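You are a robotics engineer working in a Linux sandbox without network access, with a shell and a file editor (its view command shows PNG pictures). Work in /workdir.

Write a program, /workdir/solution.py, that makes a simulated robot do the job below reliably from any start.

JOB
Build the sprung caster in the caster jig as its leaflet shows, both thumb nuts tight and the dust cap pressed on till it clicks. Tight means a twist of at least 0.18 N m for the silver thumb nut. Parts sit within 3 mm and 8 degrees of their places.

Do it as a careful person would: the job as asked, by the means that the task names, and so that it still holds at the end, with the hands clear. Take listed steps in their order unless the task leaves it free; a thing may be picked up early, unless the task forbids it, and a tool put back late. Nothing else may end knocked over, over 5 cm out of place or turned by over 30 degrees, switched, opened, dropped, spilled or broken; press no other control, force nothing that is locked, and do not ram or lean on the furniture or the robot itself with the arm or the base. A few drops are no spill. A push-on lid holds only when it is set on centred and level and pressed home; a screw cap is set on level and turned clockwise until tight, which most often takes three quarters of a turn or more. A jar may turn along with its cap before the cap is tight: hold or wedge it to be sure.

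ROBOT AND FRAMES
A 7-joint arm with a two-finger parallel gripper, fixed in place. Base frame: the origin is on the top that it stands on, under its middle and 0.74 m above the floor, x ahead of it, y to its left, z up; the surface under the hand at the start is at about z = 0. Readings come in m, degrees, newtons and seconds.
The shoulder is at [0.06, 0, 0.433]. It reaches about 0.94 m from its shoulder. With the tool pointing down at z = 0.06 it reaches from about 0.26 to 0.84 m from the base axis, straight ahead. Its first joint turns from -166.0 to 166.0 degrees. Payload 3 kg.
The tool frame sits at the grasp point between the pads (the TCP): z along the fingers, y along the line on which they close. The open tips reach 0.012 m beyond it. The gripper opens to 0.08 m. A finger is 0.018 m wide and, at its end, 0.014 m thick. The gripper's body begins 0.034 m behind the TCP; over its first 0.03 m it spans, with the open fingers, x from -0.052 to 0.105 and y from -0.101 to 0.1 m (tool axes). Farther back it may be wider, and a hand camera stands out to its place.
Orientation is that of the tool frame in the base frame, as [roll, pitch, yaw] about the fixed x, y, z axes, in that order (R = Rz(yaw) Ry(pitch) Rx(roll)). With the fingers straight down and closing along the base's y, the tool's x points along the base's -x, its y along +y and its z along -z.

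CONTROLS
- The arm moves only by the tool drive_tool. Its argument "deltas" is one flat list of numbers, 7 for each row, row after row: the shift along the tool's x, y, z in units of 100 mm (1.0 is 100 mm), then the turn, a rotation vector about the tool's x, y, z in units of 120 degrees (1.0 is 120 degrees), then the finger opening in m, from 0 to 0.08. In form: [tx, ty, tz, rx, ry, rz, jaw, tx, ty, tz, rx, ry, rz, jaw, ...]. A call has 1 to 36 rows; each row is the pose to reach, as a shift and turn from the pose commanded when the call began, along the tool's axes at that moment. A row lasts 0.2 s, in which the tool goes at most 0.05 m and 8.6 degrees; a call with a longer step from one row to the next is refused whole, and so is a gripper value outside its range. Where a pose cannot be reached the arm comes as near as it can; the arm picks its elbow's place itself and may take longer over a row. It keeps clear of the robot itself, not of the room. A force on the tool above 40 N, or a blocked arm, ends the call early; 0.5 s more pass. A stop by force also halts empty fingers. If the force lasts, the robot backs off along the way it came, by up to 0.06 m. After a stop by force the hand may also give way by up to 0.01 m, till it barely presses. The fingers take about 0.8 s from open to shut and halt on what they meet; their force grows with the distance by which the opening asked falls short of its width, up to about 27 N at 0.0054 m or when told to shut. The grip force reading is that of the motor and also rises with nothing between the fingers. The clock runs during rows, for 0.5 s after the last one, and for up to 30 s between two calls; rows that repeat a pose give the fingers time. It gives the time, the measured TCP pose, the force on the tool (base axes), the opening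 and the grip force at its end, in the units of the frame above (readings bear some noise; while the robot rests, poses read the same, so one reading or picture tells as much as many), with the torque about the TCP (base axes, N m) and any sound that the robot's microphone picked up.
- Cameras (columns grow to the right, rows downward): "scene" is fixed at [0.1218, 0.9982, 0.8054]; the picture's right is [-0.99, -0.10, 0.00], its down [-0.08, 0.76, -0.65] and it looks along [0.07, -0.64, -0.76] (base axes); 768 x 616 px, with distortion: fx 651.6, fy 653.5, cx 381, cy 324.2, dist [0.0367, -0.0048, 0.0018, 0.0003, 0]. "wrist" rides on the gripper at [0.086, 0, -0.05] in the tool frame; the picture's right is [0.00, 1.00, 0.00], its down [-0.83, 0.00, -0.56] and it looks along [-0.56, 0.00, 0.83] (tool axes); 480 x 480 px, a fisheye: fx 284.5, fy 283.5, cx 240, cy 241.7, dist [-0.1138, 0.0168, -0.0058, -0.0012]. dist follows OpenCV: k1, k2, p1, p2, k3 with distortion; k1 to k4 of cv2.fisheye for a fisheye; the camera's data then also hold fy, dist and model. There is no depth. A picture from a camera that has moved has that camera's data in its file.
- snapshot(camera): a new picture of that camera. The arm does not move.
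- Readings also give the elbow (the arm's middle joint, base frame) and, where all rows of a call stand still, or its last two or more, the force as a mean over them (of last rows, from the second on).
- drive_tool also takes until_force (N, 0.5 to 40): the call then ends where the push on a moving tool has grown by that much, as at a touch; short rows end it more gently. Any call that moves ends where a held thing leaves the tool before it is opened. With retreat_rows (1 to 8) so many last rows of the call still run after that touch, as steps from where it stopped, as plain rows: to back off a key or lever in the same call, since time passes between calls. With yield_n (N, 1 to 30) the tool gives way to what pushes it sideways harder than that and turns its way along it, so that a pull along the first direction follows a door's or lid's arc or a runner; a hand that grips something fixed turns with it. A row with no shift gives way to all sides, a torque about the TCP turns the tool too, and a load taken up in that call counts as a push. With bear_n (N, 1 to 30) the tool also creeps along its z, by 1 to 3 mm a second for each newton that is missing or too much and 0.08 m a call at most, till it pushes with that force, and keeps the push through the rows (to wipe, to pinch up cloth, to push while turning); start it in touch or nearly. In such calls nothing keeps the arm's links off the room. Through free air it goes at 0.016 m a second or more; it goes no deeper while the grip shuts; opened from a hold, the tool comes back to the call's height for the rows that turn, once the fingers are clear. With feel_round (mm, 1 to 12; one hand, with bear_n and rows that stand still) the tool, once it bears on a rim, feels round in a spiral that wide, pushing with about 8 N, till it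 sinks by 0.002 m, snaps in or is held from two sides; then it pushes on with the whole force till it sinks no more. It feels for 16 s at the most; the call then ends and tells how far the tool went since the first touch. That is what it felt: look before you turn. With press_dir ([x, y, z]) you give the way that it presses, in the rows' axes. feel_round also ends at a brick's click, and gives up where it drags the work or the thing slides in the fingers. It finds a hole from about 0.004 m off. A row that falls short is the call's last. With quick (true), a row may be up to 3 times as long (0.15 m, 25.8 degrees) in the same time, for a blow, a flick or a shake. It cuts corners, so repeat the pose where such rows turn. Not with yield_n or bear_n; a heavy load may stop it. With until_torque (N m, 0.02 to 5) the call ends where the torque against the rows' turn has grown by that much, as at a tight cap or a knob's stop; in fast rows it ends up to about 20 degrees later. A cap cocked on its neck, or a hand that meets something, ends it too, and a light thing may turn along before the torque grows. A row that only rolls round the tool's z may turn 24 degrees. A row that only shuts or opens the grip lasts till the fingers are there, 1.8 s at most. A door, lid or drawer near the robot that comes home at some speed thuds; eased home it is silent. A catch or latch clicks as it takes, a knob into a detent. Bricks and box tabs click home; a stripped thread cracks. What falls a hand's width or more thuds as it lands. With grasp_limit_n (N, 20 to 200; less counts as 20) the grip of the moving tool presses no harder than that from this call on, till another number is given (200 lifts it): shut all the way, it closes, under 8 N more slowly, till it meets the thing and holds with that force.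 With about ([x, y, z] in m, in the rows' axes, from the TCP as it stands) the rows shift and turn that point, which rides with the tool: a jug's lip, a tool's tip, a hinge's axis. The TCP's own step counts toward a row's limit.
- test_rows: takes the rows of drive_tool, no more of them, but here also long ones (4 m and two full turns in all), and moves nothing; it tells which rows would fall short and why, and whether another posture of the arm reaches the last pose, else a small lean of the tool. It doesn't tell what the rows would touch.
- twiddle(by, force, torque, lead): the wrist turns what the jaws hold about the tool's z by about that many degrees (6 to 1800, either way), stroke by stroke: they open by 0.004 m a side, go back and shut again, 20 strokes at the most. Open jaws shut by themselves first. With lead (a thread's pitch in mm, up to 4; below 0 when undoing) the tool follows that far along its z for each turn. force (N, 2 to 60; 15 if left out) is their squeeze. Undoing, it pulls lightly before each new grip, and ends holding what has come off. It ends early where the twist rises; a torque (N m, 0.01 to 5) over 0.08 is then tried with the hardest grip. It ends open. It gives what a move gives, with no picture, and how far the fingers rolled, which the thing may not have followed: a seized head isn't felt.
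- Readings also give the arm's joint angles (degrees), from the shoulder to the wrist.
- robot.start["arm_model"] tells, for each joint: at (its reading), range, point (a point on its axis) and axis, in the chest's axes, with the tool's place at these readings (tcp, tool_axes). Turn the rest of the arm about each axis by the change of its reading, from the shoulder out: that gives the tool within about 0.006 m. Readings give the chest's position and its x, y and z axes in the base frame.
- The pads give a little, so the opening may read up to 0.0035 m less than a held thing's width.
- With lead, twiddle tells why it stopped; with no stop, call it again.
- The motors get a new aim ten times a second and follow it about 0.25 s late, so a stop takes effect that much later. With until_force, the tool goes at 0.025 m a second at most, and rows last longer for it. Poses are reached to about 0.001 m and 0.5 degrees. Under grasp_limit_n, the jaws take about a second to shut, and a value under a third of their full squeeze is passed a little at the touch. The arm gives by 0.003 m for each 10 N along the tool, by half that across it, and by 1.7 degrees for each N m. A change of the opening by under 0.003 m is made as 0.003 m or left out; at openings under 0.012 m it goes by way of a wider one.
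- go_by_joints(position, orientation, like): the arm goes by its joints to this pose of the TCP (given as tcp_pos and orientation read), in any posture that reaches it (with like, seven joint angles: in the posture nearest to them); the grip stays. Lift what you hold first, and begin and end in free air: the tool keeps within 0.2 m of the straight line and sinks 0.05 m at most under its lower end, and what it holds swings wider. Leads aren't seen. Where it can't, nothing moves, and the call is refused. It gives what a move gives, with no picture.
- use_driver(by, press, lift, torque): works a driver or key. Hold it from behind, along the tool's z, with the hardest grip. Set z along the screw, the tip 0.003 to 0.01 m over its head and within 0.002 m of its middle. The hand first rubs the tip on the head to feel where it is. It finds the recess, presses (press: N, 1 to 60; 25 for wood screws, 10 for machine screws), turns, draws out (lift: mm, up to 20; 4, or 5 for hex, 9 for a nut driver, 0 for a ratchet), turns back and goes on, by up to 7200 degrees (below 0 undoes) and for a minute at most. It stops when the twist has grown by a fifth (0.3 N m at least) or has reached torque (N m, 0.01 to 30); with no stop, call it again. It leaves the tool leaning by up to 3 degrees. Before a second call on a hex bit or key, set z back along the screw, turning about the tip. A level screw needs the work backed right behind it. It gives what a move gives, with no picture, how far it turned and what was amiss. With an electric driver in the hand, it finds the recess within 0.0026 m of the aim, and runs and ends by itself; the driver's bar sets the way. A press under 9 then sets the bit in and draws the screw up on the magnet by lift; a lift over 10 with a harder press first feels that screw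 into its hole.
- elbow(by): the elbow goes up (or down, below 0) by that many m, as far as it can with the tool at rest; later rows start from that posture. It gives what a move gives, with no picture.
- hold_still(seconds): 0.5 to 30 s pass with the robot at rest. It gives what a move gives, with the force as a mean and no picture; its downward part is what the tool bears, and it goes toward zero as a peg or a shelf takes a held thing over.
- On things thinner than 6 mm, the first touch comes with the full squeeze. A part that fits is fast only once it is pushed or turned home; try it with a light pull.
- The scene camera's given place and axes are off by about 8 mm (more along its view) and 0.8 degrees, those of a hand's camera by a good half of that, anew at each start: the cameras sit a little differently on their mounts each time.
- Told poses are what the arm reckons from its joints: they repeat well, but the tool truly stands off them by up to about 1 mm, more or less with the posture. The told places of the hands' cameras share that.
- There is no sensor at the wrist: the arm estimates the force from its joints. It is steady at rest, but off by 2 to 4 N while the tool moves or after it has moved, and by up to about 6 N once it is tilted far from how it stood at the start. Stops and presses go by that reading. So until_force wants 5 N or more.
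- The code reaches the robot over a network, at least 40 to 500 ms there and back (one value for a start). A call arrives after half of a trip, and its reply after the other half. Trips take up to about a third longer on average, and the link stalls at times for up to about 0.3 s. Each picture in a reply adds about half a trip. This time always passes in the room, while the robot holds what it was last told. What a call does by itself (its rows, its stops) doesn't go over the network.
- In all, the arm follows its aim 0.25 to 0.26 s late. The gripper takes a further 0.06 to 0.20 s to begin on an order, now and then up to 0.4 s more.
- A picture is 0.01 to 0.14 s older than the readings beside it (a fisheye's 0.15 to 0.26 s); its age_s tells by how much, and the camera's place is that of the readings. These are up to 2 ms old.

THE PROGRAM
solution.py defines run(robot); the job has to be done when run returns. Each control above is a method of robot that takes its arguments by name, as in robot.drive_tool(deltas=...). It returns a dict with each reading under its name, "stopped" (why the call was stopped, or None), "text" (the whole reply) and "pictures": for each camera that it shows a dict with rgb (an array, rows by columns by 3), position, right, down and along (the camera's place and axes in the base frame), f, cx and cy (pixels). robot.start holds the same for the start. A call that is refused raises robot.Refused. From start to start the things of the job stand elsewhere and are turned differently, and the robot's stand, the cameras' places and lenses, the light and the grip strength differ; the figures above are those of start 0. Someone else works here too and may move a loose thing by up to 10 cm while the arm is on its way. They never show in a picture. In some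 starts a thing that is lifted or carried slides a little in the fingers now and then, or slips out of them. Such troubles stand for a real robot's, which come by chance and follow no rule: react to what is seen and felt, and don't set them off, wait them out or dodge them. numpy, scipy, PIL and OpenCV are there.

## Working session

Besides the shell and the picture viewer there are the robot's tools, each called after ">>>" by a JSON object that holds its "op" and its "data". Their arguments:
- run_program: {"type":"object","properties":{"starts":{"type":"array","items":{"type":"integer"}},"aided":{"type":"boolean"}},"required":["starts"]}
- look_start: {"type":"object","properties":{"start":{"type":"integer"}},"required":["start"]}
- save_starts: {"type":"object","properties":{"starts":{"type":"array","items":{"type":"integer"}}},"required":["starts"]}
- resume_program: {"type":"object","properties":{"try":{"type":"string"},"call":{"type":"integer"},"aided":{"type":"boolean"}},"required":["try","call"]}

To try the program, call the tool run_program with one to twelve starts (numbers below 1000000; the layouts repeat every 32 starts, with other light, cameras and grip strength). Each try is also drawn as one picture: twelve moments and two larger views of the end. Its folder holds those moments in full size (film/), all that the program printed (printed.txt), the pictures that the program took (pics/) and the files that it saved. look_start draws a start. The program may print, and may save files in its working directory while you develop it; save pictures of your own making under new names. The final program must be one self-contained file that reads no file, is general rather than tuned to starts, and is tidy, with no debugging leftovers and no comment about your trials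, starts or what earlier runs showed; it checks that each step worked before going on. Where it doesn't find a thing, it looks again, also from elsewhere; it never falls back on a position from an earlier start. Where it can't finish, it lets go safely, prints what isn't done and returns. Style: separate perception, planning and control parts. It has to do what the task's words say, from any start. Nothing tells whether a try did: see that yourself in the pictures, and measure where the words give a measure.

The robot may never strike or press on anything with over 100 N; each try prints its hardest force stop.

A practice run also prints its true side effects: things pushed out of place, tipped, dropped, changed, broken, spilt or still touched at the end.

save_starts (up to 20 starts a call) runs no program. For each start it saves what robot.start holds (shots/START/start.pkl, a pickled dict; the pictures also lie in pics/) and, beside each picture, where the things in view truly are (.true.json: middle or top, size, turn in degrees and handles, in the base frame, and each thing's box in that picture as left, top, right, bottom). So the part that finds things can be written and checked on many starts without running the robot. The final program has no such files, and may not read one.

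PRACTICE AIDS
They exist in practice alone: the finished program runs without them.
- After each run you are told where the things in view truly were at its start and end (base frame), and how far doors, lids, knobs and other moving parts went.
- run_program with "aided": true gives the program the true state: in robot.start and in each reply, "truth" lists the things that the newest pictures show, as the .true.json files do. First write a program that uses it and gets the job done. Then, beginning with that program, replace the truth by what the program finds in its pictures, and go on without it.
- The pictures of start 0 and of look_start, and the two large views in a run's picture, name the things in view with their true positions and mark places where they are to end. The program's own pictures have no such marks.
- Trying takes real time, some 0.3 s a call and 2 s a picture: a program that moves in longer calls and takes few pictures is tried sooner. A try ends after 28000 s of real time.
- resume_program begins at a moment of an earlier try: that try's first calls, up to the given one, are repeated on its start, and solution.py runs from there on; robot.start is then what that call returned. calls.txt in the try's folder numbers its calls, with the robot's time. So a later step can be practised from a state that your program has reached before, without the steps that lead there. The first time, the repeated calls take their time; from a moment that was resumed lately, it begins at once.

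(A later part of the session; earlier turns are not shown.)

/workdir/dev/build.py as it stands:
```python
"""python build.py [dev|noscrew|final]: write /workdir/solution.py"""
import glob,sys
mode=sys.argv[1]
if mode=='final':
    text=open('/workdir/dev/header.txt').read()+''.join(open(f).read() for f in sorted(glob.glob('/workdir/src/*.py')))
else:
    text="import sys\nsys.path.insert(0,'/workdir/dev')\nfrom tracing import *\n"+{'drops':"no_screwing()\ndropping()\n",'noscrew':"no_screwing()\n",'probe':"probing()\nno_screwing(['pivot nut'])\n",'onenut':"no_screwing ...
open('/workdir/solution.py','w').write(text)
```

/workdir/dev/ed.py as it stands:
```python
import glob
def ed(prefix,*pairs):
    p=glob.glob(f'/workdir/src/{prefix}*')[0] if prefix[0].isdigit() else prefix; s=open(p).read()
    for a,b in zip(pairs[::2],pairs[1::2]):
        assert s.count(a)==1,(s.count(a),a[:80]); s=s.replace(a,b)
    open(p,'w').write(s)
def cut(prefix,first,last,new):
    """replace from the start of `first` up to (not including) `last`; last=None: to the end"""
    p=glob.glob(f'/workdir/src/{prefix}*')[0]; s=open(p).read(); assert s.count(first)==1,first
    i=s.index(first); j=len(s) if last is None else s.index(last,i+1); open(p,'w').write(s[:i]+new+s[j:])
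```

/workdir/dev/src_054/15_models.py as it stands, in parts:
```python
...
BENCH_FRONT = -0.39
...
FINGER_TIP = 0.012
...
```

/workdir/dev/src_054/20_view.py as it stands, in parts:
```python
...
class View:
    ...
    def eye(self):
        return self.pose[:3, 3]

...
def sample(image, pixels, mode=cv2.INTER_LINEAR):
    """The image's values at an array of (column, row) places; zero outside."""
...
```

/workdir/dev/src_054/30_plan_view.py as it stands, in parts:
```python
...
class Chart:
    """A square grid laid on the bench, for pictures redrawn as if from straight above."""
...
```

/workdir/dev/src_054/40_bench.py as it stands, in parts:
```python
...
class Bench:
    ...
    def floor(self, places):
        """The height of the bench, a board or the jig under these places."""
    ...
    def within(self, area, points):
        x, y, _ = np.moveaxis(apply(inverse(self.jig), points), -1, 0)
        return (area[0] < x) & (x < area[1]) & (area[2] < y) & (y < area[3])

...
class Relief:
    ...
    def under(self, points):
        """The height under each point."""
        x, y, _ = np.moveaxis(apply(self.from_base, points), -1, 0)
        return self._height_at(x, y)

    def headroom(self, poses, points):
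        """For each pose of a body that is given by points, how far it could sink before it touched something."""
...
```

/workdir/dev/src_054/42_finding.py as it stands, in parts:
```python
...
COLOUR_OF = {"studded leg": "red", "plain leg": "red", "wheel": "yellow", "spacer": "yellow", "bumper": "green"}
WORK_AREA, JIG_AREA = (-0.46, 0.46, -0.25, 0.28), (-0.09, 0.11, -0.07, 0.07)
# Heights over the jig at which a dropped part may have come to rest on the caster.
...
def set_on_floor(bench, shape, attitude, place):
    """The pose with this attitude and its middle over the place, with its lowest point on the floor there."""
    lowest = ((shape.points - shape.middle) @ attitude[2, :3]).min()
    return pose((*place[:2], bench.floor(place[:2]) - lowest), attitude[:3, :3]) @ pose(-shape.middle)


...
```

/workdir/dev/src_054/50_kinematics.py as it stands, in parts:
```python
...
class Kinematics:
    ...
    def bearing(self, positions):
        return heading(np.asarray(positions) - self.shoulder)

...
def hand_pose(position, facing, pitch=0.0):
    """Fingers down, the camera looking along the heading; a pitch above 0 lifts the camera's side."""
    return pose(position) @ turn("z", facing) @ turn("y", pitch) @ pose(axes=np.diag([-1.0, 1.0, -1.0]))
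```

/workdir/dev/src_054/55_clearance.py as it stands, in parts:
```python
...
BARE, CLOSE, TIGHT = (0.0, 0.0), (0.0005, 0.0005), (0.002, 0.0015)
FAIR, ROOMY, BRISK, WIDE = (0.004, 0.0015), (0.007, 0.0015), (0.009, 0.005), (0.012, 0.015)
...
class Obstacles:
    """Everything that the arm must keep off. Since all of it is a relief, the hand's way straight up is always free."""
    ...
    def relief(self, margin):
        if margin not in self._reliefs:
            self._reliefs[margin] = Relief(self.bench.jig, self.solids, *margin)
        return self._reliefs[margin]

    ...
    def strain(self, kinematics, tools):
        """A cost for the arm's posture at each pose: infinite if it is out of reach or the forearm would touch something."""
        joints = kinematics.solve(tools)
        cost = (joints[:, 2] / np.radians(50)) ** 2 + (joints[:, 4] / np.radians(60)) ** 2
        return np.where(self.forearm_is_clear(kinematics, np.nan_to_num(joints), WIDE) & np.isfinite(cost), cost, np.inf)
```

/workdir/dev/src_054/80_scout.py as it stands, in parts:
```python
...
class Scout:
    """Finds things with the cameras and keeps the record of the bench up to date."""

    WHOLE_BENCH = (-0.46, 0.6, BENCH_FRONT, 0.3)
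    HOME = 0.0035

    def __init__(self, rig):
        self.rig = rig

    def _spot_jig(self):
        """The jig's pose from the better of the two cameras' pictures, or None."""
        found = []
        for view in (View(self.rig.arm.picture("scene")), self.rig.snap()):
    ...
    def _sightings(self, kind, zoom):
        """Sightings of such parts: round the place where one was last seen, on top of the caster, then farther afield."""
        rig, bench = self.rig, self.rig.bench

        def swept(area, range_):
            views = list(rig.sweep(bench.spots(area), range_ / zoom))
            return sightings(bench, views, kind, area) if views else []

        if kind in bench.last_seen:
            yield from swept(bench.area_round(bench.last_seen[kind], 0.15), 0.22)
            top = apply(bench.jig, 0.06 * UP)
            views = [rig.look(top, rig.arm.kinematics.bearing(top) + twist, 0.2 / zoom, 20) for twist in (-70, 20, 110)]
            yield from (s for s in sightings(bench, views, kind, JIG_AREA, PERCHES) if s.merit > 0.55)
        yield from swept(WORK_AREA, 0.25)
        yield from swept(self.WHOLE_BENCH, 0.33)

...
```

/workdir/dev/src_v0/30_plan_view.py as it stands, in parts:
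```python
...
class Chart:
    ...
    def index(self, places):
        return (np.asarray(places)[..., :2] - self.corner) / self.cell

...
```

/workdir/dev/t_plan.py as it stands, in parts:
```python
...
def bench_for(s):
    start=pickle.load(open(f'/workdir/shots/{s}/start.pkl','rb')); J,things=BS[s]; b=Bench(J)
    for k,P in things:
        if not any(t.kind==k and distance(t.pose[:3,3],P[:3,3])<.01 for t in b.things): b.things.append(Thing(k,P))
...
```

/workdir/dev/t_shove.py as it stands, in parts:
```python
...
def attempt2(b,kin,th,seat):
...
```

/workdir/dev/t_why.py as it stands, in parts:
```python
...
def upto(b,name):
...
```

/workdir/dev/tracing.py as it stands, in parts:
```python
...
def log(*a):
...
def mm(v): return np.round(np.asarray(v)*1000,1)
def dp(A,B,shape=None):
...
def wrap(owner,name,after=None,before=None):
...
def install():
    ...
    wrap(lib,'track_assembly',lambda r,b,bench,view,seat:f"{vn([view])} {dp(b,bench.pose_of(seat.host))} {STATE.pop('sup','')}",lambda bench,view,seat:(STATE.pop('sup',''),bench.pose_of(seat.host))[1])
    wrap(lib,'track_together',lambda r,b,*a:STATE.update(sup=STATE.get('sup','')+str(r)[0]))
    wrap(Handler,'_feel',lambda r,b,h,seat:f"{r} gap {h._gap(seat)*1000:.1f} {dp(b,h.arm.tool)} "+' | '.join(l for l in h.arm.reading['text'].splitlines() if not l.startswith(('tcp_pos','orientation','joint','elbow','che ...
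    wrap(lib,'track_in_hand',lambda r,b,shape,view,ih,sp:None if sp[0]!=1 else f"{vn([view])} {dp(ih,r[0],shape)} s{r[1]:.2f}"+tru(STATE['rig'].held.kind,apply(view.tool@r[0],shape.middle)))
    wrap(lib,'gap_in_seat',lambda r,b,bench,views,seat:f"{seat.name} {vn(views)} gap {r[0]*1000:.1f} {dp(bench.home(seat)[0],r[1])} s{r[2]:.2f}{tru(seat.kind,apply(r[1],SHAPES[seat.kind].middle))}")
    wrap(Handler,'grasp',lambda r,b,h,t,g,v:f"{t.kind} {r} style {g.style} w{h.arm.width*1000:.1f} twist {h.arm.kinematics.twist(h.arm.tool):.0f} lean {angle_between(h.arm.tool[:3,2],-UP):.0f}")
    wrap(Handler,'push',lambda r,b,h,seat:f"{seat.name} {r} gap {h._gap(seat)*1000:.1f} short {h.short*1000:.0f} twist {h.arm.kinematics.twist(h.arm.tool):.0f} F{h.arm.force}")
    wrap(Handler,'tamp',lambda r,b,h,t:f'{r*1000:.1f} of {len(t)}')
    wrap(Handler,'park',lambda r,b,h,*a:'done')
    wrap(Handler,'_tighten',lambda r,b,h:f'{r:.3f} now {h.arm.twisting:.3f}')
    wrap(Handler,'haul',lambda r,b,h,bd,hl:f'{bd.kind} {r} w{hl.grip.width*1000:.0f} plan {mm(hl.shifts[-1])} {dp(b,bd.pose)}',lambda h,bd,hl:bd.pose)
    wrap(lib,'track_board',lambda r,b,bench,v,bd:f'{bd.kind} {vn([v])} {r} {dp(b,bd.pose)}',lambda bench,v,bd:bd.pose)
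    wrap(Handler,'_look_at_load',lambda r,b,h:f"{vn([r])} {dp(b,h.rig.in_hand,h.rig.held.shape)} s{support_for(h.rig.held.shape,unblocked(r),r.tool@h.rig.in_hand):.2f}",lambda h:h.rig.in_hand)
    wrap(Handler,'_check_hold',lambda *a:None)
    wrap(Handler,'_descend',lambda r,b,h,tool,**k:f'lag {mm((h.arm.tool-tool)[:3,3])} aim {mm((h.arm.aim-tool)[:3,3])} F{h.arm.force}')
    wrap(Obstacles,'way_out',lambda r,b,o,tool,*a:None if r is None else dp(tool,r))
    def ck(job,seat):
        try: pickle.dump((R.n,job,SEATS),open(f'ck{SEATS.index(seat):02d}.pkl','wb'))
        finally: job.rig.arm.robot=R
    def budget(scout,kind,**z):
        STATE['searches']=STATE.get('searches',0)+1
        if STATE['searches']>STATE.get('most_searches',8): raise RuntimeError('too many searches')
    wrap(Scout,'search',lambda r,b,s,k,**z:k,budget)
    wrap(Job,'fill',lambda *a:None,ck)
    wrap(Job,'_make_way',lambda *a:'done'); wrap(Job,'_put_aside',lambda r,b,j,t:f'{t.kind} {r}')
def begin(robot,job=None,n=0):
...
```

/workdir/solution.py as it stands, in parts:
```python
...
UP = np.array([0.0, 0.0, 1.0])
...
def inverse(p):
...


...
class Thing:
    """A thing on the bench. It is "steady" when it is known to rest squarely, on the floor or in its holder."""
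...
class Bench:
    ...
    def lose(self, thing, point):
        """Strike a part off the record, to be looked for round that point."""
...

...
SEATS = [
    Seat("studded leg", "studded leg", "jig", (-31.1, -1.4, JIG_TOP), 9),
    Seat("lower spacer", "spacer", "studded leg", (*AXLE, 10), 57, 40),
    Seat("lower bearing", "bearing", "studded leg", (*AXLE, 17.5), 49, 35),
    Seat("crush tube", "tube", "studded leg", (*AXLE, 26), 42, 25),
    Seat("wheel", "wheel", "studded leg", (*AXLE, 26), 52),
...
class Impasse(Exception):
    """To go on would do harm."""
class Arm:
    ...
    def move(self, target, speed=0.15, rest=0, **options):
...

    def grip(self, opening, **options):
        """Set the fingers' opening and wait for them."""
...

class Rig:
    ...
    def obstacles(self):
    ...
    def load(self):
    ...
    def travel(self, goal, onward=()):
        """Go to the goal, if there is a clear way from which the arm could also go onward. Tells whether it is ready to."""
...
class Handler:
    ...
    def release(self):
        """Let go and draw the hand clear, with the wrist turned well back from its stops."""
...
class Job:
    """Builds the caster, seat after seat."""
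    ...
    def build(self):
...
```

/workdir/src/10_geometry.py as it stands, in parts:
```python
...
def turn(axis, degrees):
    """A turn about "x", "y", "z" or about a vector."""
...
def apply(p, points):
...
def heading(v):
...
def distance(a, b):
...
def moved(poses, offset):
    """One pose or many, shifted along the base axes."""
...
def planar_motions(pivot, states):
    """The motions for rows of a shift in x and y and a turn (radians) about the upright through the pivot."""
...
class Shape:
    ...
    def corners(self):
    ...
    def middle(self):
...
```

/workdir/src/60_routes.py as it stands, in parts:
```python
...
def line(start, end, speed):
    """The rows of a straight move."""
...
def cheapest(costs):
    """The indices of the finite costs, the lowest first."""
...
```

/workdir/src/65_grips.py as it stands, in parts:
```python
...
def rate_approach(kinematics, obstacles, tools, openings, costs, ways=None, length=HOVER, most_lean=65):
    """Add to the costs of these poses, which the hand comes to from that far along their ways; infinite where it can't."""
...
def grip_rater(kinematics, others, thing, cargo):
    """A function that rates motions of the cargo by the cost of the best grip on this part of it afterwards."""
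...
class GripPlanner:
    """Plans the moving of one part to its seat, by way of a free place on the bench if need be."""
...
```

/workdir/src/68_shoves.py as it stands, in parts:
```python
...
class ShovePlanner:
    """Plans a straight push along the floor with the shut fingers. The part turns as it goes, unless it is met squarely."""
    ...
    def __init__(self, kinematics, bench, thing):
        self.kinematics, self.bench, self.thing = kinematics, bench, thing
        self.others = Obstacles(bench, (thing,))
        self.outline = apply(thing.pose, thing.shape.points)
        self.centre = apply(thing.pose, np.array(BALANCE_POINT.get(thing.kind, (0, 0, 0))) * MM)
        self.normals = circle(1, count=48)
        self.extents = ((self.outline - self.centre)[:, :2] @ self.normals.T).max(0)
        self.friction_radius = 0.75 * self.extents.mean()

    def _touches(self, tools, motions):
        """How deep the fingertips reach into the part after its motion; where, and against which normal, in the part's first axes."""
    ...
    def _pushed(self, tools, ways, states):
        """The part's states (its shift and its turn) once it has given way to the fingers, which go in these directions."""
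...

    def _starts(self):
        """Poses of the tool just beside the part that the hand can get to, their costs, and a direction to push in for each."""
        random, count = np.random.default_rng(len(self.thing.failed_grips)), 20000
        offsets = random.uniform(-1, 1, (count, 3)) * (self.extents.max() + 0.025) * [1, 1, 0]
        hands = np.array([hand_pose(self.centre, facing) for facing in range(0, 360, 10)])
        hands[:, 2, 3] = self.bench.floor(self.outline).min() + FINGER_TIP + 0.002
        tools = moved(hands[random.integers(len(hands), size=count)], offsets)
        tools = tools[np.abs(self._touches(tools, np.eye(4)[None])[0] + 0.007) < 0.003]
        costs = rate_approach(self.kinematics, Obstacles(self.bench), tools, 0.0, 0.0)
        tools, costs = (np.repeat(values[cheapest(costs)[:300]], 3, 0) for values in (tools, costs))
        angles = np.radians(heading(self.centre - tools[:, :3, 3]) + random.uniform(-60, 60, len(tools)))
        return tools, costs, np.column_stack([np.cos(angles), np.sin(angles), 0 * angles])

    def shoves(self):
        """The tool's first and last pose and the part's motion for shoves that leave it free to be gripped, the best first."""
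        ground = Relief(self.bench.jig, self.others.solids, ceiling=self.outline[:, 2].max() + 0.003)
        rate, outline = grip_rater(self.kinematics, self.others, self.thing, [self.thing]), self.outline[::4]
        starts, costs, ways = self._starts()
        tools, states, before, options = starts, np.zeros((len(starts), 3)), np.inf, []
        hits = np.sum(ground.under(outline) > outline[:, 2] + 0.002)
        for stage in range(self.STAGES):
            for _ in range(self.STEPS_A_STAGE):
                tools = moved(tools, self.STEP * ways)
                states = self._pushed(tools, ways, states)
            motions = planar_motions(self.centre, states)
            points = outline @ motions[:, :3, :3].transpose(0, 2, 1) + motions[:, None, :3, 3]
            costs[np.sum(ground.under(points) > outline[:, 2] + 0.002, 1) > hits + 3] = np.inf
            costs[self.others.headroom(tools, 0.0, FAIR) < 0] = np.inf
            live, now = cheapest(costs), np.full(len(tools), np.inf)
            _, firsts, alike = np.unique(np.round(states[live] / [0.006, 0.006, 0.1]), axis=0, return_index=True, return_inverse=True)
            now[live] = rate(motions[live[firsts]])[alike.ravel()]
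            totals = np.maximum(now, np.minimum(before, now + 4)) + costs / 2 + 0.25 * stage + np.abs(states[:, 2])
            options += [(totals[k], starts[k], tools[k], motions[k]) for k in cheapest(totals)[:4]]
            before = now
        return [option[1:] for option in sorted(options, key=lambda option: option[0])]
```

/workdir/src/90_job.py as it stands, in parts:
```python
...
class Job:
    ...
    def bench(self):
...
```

```bash
cd /workdir/dev; cat > t_sh2.py <<'E'
from t_shove import *
import cv2
def pic(b,th,S,extra=()):
    R=Obstacles(b).relief(BARE); c=th.middle; g=np.arange(-.25,.25,.001)
    X,Y=np.meshgrid(c[0]+g,c[1]-g); H=R.under(np.dstack([X,Y,0*X])); im=cv2.applyColorMap(np.clip(np.sqrt(H/.12)*255,0,255).astype(np.uint8),cv2.COLORMAP_BONE)
    px=lambda p:(int((p[0]-c[0]+.25)*1000),int((c[1]-p[1]+.25)*1000))
    T,cs,W=S._starts()
    for t,w in zip(T,W): cv2.line(im,px(t[:3,3]),px(t[:3,3]+w*.006),(0,255,0),1)
    for a,e,M in extra:
        cv2.arrowedLine(im,px(a[:3,3]),px(e[:3,3]),(0,255,255),1,tipLength=.1)
        cv2.polylines(im,[cv2.convexHull(np.array([px(p) for p in apply(M,S.outline)],np.int32))],True,(0,0,255),1)
    return im
if __name__=='__main__':
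    b,kin=bench_for(17); th,seat=upto(b,'plain leg'); th.pose=set_on_floor(b,th.shape,turn('z',-99),np.array([.194,.405,0]))
    S=ShovePlanner(kin,b,th); T,c,W=S._starts(); print(len(T),np.round(c[::60],1)); sh=S.shoves(); print(len(sh))
    rate=grip_rater(kin,S.others,th,[th])
    for r in (0,-30,-60,-90,30,60):
        print(r,[np.round(rate(planar_motions(S.centre,np.array([[dx,dy,np.radians(r)] for dx in (0,-.02,-.04,-.06,-.08)]))),1).tolist() for dy in (-.06,0,.06)])
    cv2.imwrite('v.png',pic(b,th,S,sh[:3]))
E
python t_sh2.py
```

```text
900 [0.  0.1 0.2 0.2 0.3 0.4 0.4 0.4 0.5 0.6 0.6 0.7 0.7 0.8 0.8]
0
0 [[inf, inf, 2.7, 0.7, 0.7], [inf, inf, inf, 0.1, 0.1], [inf, inf, inf, 0.1, 0.1]]
-30 [[inf, inf, 0.2, 0.2, 0.2], [inf, inf, 0.2, 0.2, 0.3], [inf, inf, 4.7, 0.2, 0.3]]
-60 [[2.9, 0.4, 0.4, 0.4, 0.4], [inf, 0.4, 0.4, 0.4, 0.4], [inf, 0.4, 0.4, 0.4, 0.4]]
-90 [[0.6, 0.8, 1.0, 0.4, 0.4], [2.2, 1.0, 1.2, 0.4, 0.3], [1.6, 1.2, 1.3, 0.4, 0.3]]
30 [[inf, inf, 0.1, 0.1, 0.0], [inf, inf, inf, 0.1, 0.0], [inf, 0.1, 0.1, 0.0, 0.0]]
60 [[inf, 0.8, 0.2, 0.2, 0.2], [inf, 3.2, 0.2, 0.2, 0.2], [3.2, 3.4, 0.8, 0.2, 0.2]]
```

View /workdir/dev/v.png

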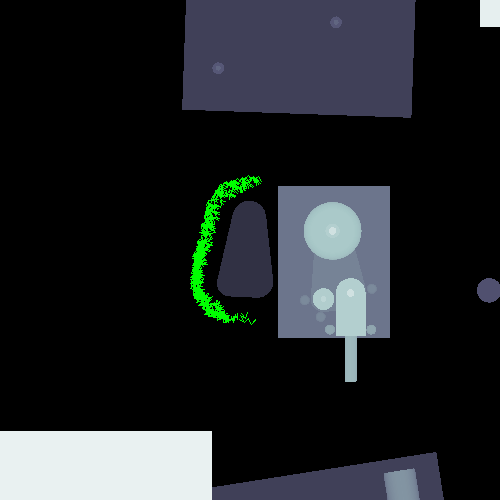

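```bash
cd /workdir/dev; python - <<'E'
from ed import *
cut('68','''    def _starts(self):''',None,'''    def _starts(self):
        """Poses of the tool just beside the part that the hand can get to, their costs, and a direction to push in for each."""
        random, count = np.random.default_rng(len(self.thing.failed_grips)), 30000
        offsets = random.uniform(-1, 1, (count, 3)) * (self.extents.max() + 0.025) * [1, 1, 0]
        hands = np.array([hand_pose((*self.centre[:2], self.floor + FINGER_TIP + 0.002), facing) for facing in range(0, 360, 10)])
        tools = moved(hands[random.integers(len(hands), size=count)], offsets)
        tools = tools[np.abs(self._touches(tools, np.eye(4)[None])[0] + 0.007) < 0.003]
        costs = rate_approach(self.kinematics, Obstacles(self.bench), tools, 0.0, 0.0)
        tools, costs = (np.repeat(values[np.isfinite(costs)], 4, 0) for values in (tools, costs))
        angles = np.radians(heading(self.centre - tools[:, :3, 3]) + random.uniform(-70, 70, len(tools)))
        return tools, costs, np.column_stack([np.cos(angles), np.sin(angles), 0 * angles])

    @cached_property
    def _room(self):
        """A chart of how open the floor round the part is: how far it is to anything, and to anything tall."""
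        chart = Chart(self.centre, 0.3, 0.003)
        heights = self.others.relief(BARE).under(chart.points(0)) - self.floor
        heights[~self.bench.within(WHOLE_BENCH, chart.points(0))] = np.inf
        gap, gap_to_tall = (ndimage.distance_transform_edt(heights < limit) * chart.cell for limit in (0.003, 0.035))
        return chart, np.dstack([np.minimum(gap, 0.04), np.minimum(gap_to_tall, 0.12)]).astype(np.float32)

    def _crowding(self, motions):
        """A cost for how closely the part is shut in after each motion, and how many points of its outline then touch something."""
        chart, room = self._room
        points = self.outline @ motions[:, :3, :3].transpose(0, 2, 1) + motions[:, None, :3, 3]
        gaps = sample(room, (points[..., :2] - chart.corner) / chart.cell)
        return -gaps.sum(2).mean(1) / 0.01, (gaps[..., 0] < 0.001).sum(1)

    def shoves(self):
        """The tool's first and last pose and the part's motion for shoves that free the part or make room round it, the best first."""
        rate_grips = grip_rater(self.kinematics, self.others, self.thing, [self.thing])
        (crowded,), (touching,) = self._crowding(np.eye(4)[None])
        starts, costs, ways = self._starts()
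        tools, states, options = starts, np.zeros((len(starts), 3)), []
        for stage in range(self.STAGES):
            for _ in range(self.STEPS_A_STAGE):
                tools = moved(tools, self.STEP * ways)
                states = self._pushed(tools, ways, states)
            crowding, touches = self._crowding(planar_motions(self.centre, states))
            live = np.flatnonzero((touches <= touching + 2) & (crowding < crowded + 1))
            live = live[self.others.headroom(tools[live], 0.0, FAIR) > 0]
            starts, costs, ways, tools, states, crowding = (a[live] for a in (starts, costs, ways, tools, states, crowding))
            totals = crowding + costs / 2 + 0.25 * stage + np.abs(states[:, 2])
            best = cheapest(totals)[:60]
            motions = planar_motions(self.centre, states[best])
            grip_costs = rate_grips(motions)
            totals = totals[best] + np.minimum(grip_costs, 6) / 2 + self.others.strain(self.kinematics, tools[best]) / 2
            totals[(crowding[best] > crowded - 0.5) & np.isinf(grip_costs)] = np.inf
            options += [(totals[k], starts[best[k]], tools[best[k]], motions[k]) for k in cheapest(totals)[:3]]
        return [option[1:] for option in sorted(options, key=lambda option: option[0])]
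''')
ed('68','''        self.outline = apply(thing.pose, thing.shape.points)
''','','''        self.extents = ((self.outline - self.centre)[:, :2] @ self.normals.T).max(0)
''','''        points = apply(thing.pose, thing.shape.corners())
        reaches = (points - self.centre)[:, :2] @ self.normals.T
        self.extents, self.floor = reaches.max(0), bench.floor(points).min()
        self.outline = points[reaches.argmax(0)]
''')
ed('80','''    WHOLE_BENCH = (-0.46, 0.6, BENCH_FRONT, 0.3)
''','','self.WHOLE_BENCH','WHOLE_BENCH')
ed('42','''WORK_AREA, JIG_AREA = (-0.46, 0.46, -0.25, 0.28), (-0.09, 0.11, -0.07, 0.07)''','''WHOLE_BENCH, WORK_AREA, JIG_AREA = (-0.46, 0.6, BENCH_FRONT, 0.3), (-0.46, 0.46, -0.25, 0.28), (-0.09, 0.11, -0.07, 0.07)''')
E
python t_shove.py 1 1 433 && python t_sh2.py | head -2; timeout 500 python t_shove.py 24 1 plain
```

```text
(True, 'SHOVE(len96 d[-23.  84.] r10 n33 2s) (((33,3.168,3),275.5),0,10.6)')
4140 [0.1 3.  0.9 2.7 2.9 1.1 7.1 0.6 0.4 0.3 0.5 1.  0.5 6.6 0.7 1.6 6.  5.5 0.6 0.4 0.8 0.8 1.  0.2 2.5 5.2 2.8 0.7 0.8 1.  2.8 1.  0.7 0.5 1.2 2.9 1.5 1.1 2.4 0.9 0.4 0.
 0.4 6.9 1.1 3.1 1.  7.  0.6 2.9 0.6 2.4 1.1 0.4 4.5 0.4 1.  2.5 5.3 1.2 3.7 1.6 5.3 2.9 1.3 0.7 0.2 0.8 0. ]
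    18 [0.087 0.08  0.003] SHOVE(len24 d[ 0. -5.] r-11 n24 1s) NONE0 1s
    15 [0.099 0.101 0.003] SHOVE(len36 d[-4. 28.] r9 n36 2s) (((33,3.168,3),95.5),0,10.6)
    10 [-0.012 -0.094  0.003] SHOVE(len120 d[-95. -59.] r10 n34 2s) (((33,3.168,3),95.5),0,10.6)
    30 [0.136 0.113 0.003] SHOVE(len24 d[-6.  9.] r11 n8 1s) NONE0 1s
plain ok 22 shoved 4 of 24
```

View /workdir/dev/v.png

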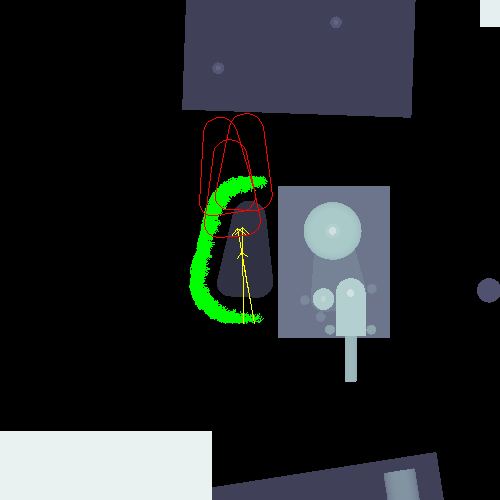

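```bash
cd /workdir/dev; cat > t_sh3.py <<'E'
from t_sh2 import *
rng=np.random.default_rng(int(sys.argv[1])); ims=[]; N=int(sys.argv[2]); n_no=0; n_ok=0
for k in range(N):
    s=int(rng.integers(32)); b,kin=bench_for(s); th,seat=upto(b,'plain leg')
    while True:
        place=b.jig[:3,3]+rng.uniform(-.14,.14,3)
        P=set_on_floor(b,th.shape,turn('z',rng.uniform(0,360)),place); pts=apply(P,th.shape.points)
        if (Obstacles(b,(th,)).relief(BARE).under(pts)<pts[:,2]+.0005).all() and pts[:,2].min()<.02: break
    th.pose=P
    if GripPlanner(kin,b,th,seat).picks: continue
    n_no+=1; ok,note=attempt2(b,kin,th,seat); n_ok+=ok; print(s,ok,note[:200],flush=True)
    if not ok and len(ims)<6:
        th.pose=P; S=ShovePlanner(kin,b,th); im=pic(b,th,S,S.shoves()[:2]); cv2.putText(im,f'{s} r{distance(th.middle[:2],kin.shoulder[:2]):.2f} bearing {kin.bearing(th.middle):.0f}',(5,20),0,.6,(0,200,255),1); ims.append(cv2.resize(im,(440,440)))
print(n_ok,'of',n_no,'of',N)
while len(ims)%3 or not ims: ims.append(np.zeros((440,440,3),np.uint8))
cv2.imwrite('v.png',np.vstack([np.hstack(ims[k:k+3]) for k in range(0,len(ims),3)]))
E
timeout 550 python t_sh3.py 1 150
```

```text
18 False SHOVE(len24 d[ 0. -5.] r-11 n24 2s) NONE0 2s
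15 True SHOVE(len36 d[-4. 28.] r9 n36 4s) (((33,3.168,3),95.5),0,10.6)
10 True SHOVE(len120 d[-95. -59.] r10 n34 4s) (((33,3.168,3),95.5),0,10.6)
30 False SHOVE(len24 d[-6.  9.] r11 n8 1s) NONE0 1s
9 True SHOVE(len48 d[-28.  29.] r3 n16 2s) SHOVE(len48 d[ 21. -35.] r-4 n1 1s) park((8,((42,4.032,3),95.5),40,11.5),t0>0) (((33,3.168,3),275.5),0,10.6)
0 True SHOVE(len48 d[12. 39.] r-11 n17 3s) (((33,3.168,3),275.5),0,10.6)
2 True SHOVE(len48 d[  7. -40.] r2 n36 20s) (((33,3.168,3),275.5),0,10.6)
29 True SHOVE(len132 d[ 69. -98.] r34 n33 9s) (((33,3.168,3),275.5),0,10.6)
23 True SHOVE(len108 d[-33. -95.] r29 n33 7s) (((33,3.168,3),275.5),0,10.6)
18 True SHOVE(len36 d[10. -9.] r-23 n3 4s) (((42,4.032,3),275.5),0,10.6)
27 True SHOVE(len48 d[18. 25.] r20 n33 6s) SHOVE(len24 d[11. 14.] r4 n7 4s) SHOVE(len84 d[  9. -74.] r6 n7 6s) (((33,3.168,3),275.5),0,10.6)
27 False SHOVE(len36 d[ 15. -23.] r3 n13 4s) NONE0 3s
5 True SHOVE(len144 d[-118.   57.] r44 n35 10s) (((33,3.168,3),95.5),0,10.6)
17 True SHOVE(len48 d[26. 12.] r24 n33 11s) (((33,3.168,3),275.5),0,10.6)
20 True SHOVE(len96 d[19. 17.] r28 n6 9s) (((33,3.168,3),275.5),0,10.6)
8 False NONE0 2s
29 True SHOVE(len24 d[12. 12.] r1 n12 9s) (((33,3.168,3),95.5),0,10.6)
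5 True SHOVE(len96 d[48. 72.] r15 n33 9s) (((33,3.168,3),95.5),0,10.6)
17 True SHOVE(len84 d[-40. -67.] r-1 n33 15s) (((33,3.168,3),275.5),0,10.6)
11 True SHOVE(len60 d[-50. -20.] r-5 n33 12s) (((33,3.168,3),275.5),0,10.6)
0 True SHOVE(len60 d[-22.  28.] r-9 n33 13s) (((33,3.168,3),275.5),0,10.6)
11 False NONE0 2s
7 True SHOVE(len84 d[74. 17.] r-5 n33 11s) (((33,3.168,3),275.5),0,10.6)
1 True SHOVE(len36 d[19. 17.] r0 n10 4s) SHOVE(len120 d[58. 41.] r-65 n1 3s) park((8,((33,3.168,3),95.5),20,11.5),t0>0) (((33,3.168,3),275.5),0,10.6)
3 True SHOVE(len36 d[22.  9.] r16 n31 5s) SHOVE(len108 d[72. 60.] r33 n33 8s) (((33,3.168,3),275.5),0,10.6)
5 True SHOVE(len96 d[-75. -24.] r20 n36 11s) (((33,3.168,3),275.5),0,10.6)
15 True SHOVE(len84 d[28. 68.] r-10 n33 10s) (((33,3.168,3),95.5),0,10.6)
6 True SHOVE(len72 d[ -1. -43.] r0 n33 7s) (((33,3.168,3),275.5),0,10.6)
15 False NONE0 3s
8 True SHOVE(len48 d[-13. -39.] r2 n36 13s) (((33,3.168,3),275.5),0,10.6)
16 False NONE0 3s
13 True SHOVE(len60 d[-21.  46.] r-5 n33 16s) (((33,3.168,3),275.5),0,10.6)
17 True SHOVE(len72 d[-60.  -3.] r-14 n36 11s) (((33,3.168,3),275.5),0,10.6)
22 False SHOVE(len108 d[95.  3.] r-28 n2 5s) NONE0 3s
7 False NONE0 3s
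14 True SHOVE(len132 d[ 17. 116.] r-31 n29 3s) (((24,2.3040000000000003,3),275.5),0,10.6)
0 False SHOVE(len36 d[23. -6.] r-11 n15 4s) SHOVE(len36 d[20. -5.] r-13 n15 4s) SHOVE(len36 d[15. -6.] r-16 n11 3s) NONE0 3s
17 True SHOVE(len60 d[-51.  17.] r2 n33 9s) (((33,3.168,3),275.5),0,10.6)
28 of 38 of 150
```

View /workdir/dev/v.png

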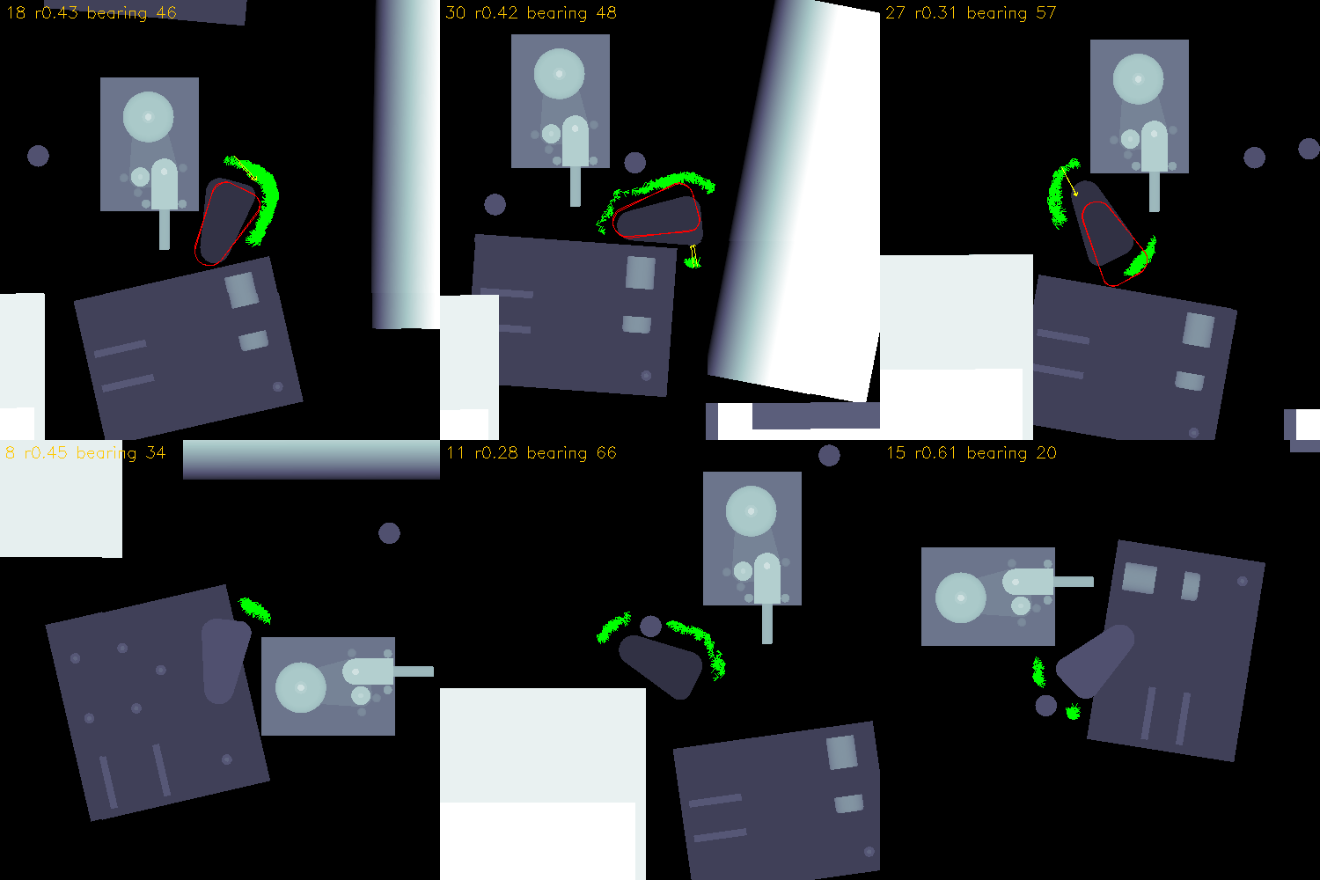

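```bash
cd /workdir/dev; python - <<'E'
from ed import *
ed('68','''        self.extents, self.floor = reaches.max(0), bench.floor(points).min()
        self.outline = points[reaches.argmax(0)]
''','''        self.extents, self.outline = reaches.max(0), points[reaches.argmax(0)]
        self.floor = min(np.unique(bench.floor(points)), key=lambda floor: abs(floor - points[:, 2].min()))
''')
open('tracing.py','a').write('''
class Dropped(Exception): pass
def cornering(times=3):
    """dev test: drop the plain leg where no grip fits"""
    STATE['most_searches']=16; real_fit,real_fill=Job._fit,Job.fill
    def fit_(job,thing,seat,plan):
        if seat.name!='plain leg' or STATE.get('drops',0)>=times: return real_fit(job,thing,seat,plan)
        rig,b=job.rig,job.bench; rng=np.random.default_rng(int(abs(rig.arm.tool[:3,3].sum())*1e7)); STATE['drops']=STATE.get('drops',0)+1
        bare=Obstacles(b,(thing,)).relief((.002,0))
        for _ in range(4000):
            P=set_on_floor(b,thing.shape,turn('z',rng.uniform(0,360)),b.jig[:3,3]+rng.uniform(-.12,.12,3)); pts=apply(P,thing.shape.points)
            if not (bare.under(pts)<.0005).all(): continue
            tool=P@inverse(rig.in_hand); up=-rig.obstacles().headroom(tool,job.handler.grip.loose,FAIR,rig.load())[0]
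            if not .015<up<.06 or GripPlanner(job.kinematics,b,Thing(thing.kind,P),seat).picks: continue
            if rig.travel(moved(tool,UP*(up+.04)),onward=[moved(tool,UP*up)]): break
        else: return real_fit(job,thing,seat,plan)
        rig.arm.move(moved(tool,UP*(up+.002)),.03,rest=2); job.handler.release(); log('DROPPED at jig',mm(apply(inverse(b.jig),apply(P,thing.shape.middle))),'from',mm(up))
        b.lose(thing,thing.middle); raise Dropped
    def fill(job,seat):
        if SEATS.index(seat)>9: raise Impasse('test over')
        while True:
            try: return real_fill(job,seat)
            except Dropped: pass
    Job._fit,Job.fill=fit_,fill
''')
ed('/workdir/dev/tracing.py',"""    wrap(Handler,'park',""","""    wrap(Handler,'shove',lambda r,b,h,t,a,e,M:f"{t.kind} {r} len{distance(a[:3,3],e[:3,3])*1000:.0f} z{a[2,3]*1000:.1f} plan {dp(b,M@b,t.shape)}",lambda h,t,*a:t.pose)
    wrap(Handler,'park',""","""wrap(Job,'_make_way',lambda *a:'done')""","""wrap(Job,'_make_way',lambda r,*a:str(r))""")
ed('/workdir/dev/build.py',"""{'drops':""","""{'corner':"cornering()\\n",'drops':""")
E
timeout 280 python t_shove.py 10 3 crown stud axle lower\ s bumper barrel 2>&1 | tail -22; python build.py corner; cat ../solution.py
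```

```text
    19 [-0.08   0.132  0.015] SHOVE(len24 d[-1.  7.] r8 n3 8s) park((((14,0,39),180),60,8),t0>0) (((22,0,28),270),0,5)
crown ok 10 shoved 1 of 10
stud ok 10 shoved 0 of 10
axle ok 10 shoved 0 of 10
lower s ok 10 shoved 0 of 10
bumper ok 10 shoved 0 of 10
barrel ok 10 shoved 0 of 10
import sys
sys.path.insert(0,'/workdir/dev')
from tracing import *
cornering()
run=traced_run
```

```bash
cd /workdir; ls; ls src dev | head -150; head -c 1500 solution.py; wc -l src/*
```

```text
dev
pics
runs
shots
solution.py
src
start0
dev:
__pycache__
a.py
ba2.py
ba3.py
ba4.py
ba_jig.py
ba_parts.py
base.py
benches.pkl
build.py
cal3.pkl
ckj.py
data.py
devlib.py
drop1.txt
drop2.txt
e.py
e1.py
e2.py
ed.py
end11.pkl
end17.pkl
end21.pkl
end22.pkl
end23.pkl
end24.pkl
end26.pkl
end27.pkl
exp1.py
exp2.py
final_047.py
final_054.py
furn.py
furn2.py
guard.sh
harness.py
header.txt
jigs.pkl
jigs.py
lg
lib.py
m0.png
m1.png
m2.png
m3.png
mem.log
mkbench.py
mksets.py
mont.py
nutsets.pkl
p1.txt
p2.txt
pics.py
plan.txt
plan2.txt
plan3.txt
rect.py
res.py
res_lost.py
sets.py
show.py
src_047
src_054
src_v0
src_v1
t_21.py
t_24.py
t_a.py
t_b341.py
t_bias.py
t_bias2.py
t_bias3.py
t_bias4.py
t_bias5.py
t_drop.py
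t_far.py
t_hand.py
t_hit.py
t_map.py
t_mem.py
t_mv.py
t_nut.py
t_nut2.py
t_peg.py
t_pl.py
t_pl2.py
t_plan.py
t_present.py
t_ret.py
t_rough.py
t_rough2.py
t_sh2.py
t_sh3.py
t_shove.py
t_sight.py
t_survey.py
t_top.py
t_top2.py
t_top3.py
t_why.py
t_x.py
topview.py
tr.py
tracing.py
v.png
v1.png
v2.png
vw.py

src:
10_geometry.py
15_models.py
20_view.py
25_hand_view.py
30_plan_view.py
40_bench.py
42_finding.py
44_tracking.py
45_seats.py
50_kinematics.py
55_clearance.py
60_routes.py
65_grips.py
67_hauls.py
68_shoves.py
70_arm.py
75_rig.py
80_scout.py
85_handler.py
90_job.py
import sys
sys.path.insert(0,'/workdir/dev')
from tracing import *
cornering()
run=traced_run
   238 src/10_geometry.py
   199 src/15_models.py
   208 src/20_view.py
    37 src/25_hand_view.py
    71 src/30_plan_view.py
   222 src/40_bench.py
   234 src/42_finding.py
    83 src/44_tracking.py
    38 src/45_seats.py
    85 src/50_kinematics.py
    71 src/55_clearance.py
   177 src/60_routes.py
   350 src/65_grips.py
   120 src/67_hauls.py
    94 src/68_shoves.py
    97 src/70_arm.py
   130 src/75_rig.py
   170 src/80_scout.py
   283 src/85_handler.py
   187 src/90_job.py
  3094 total
```

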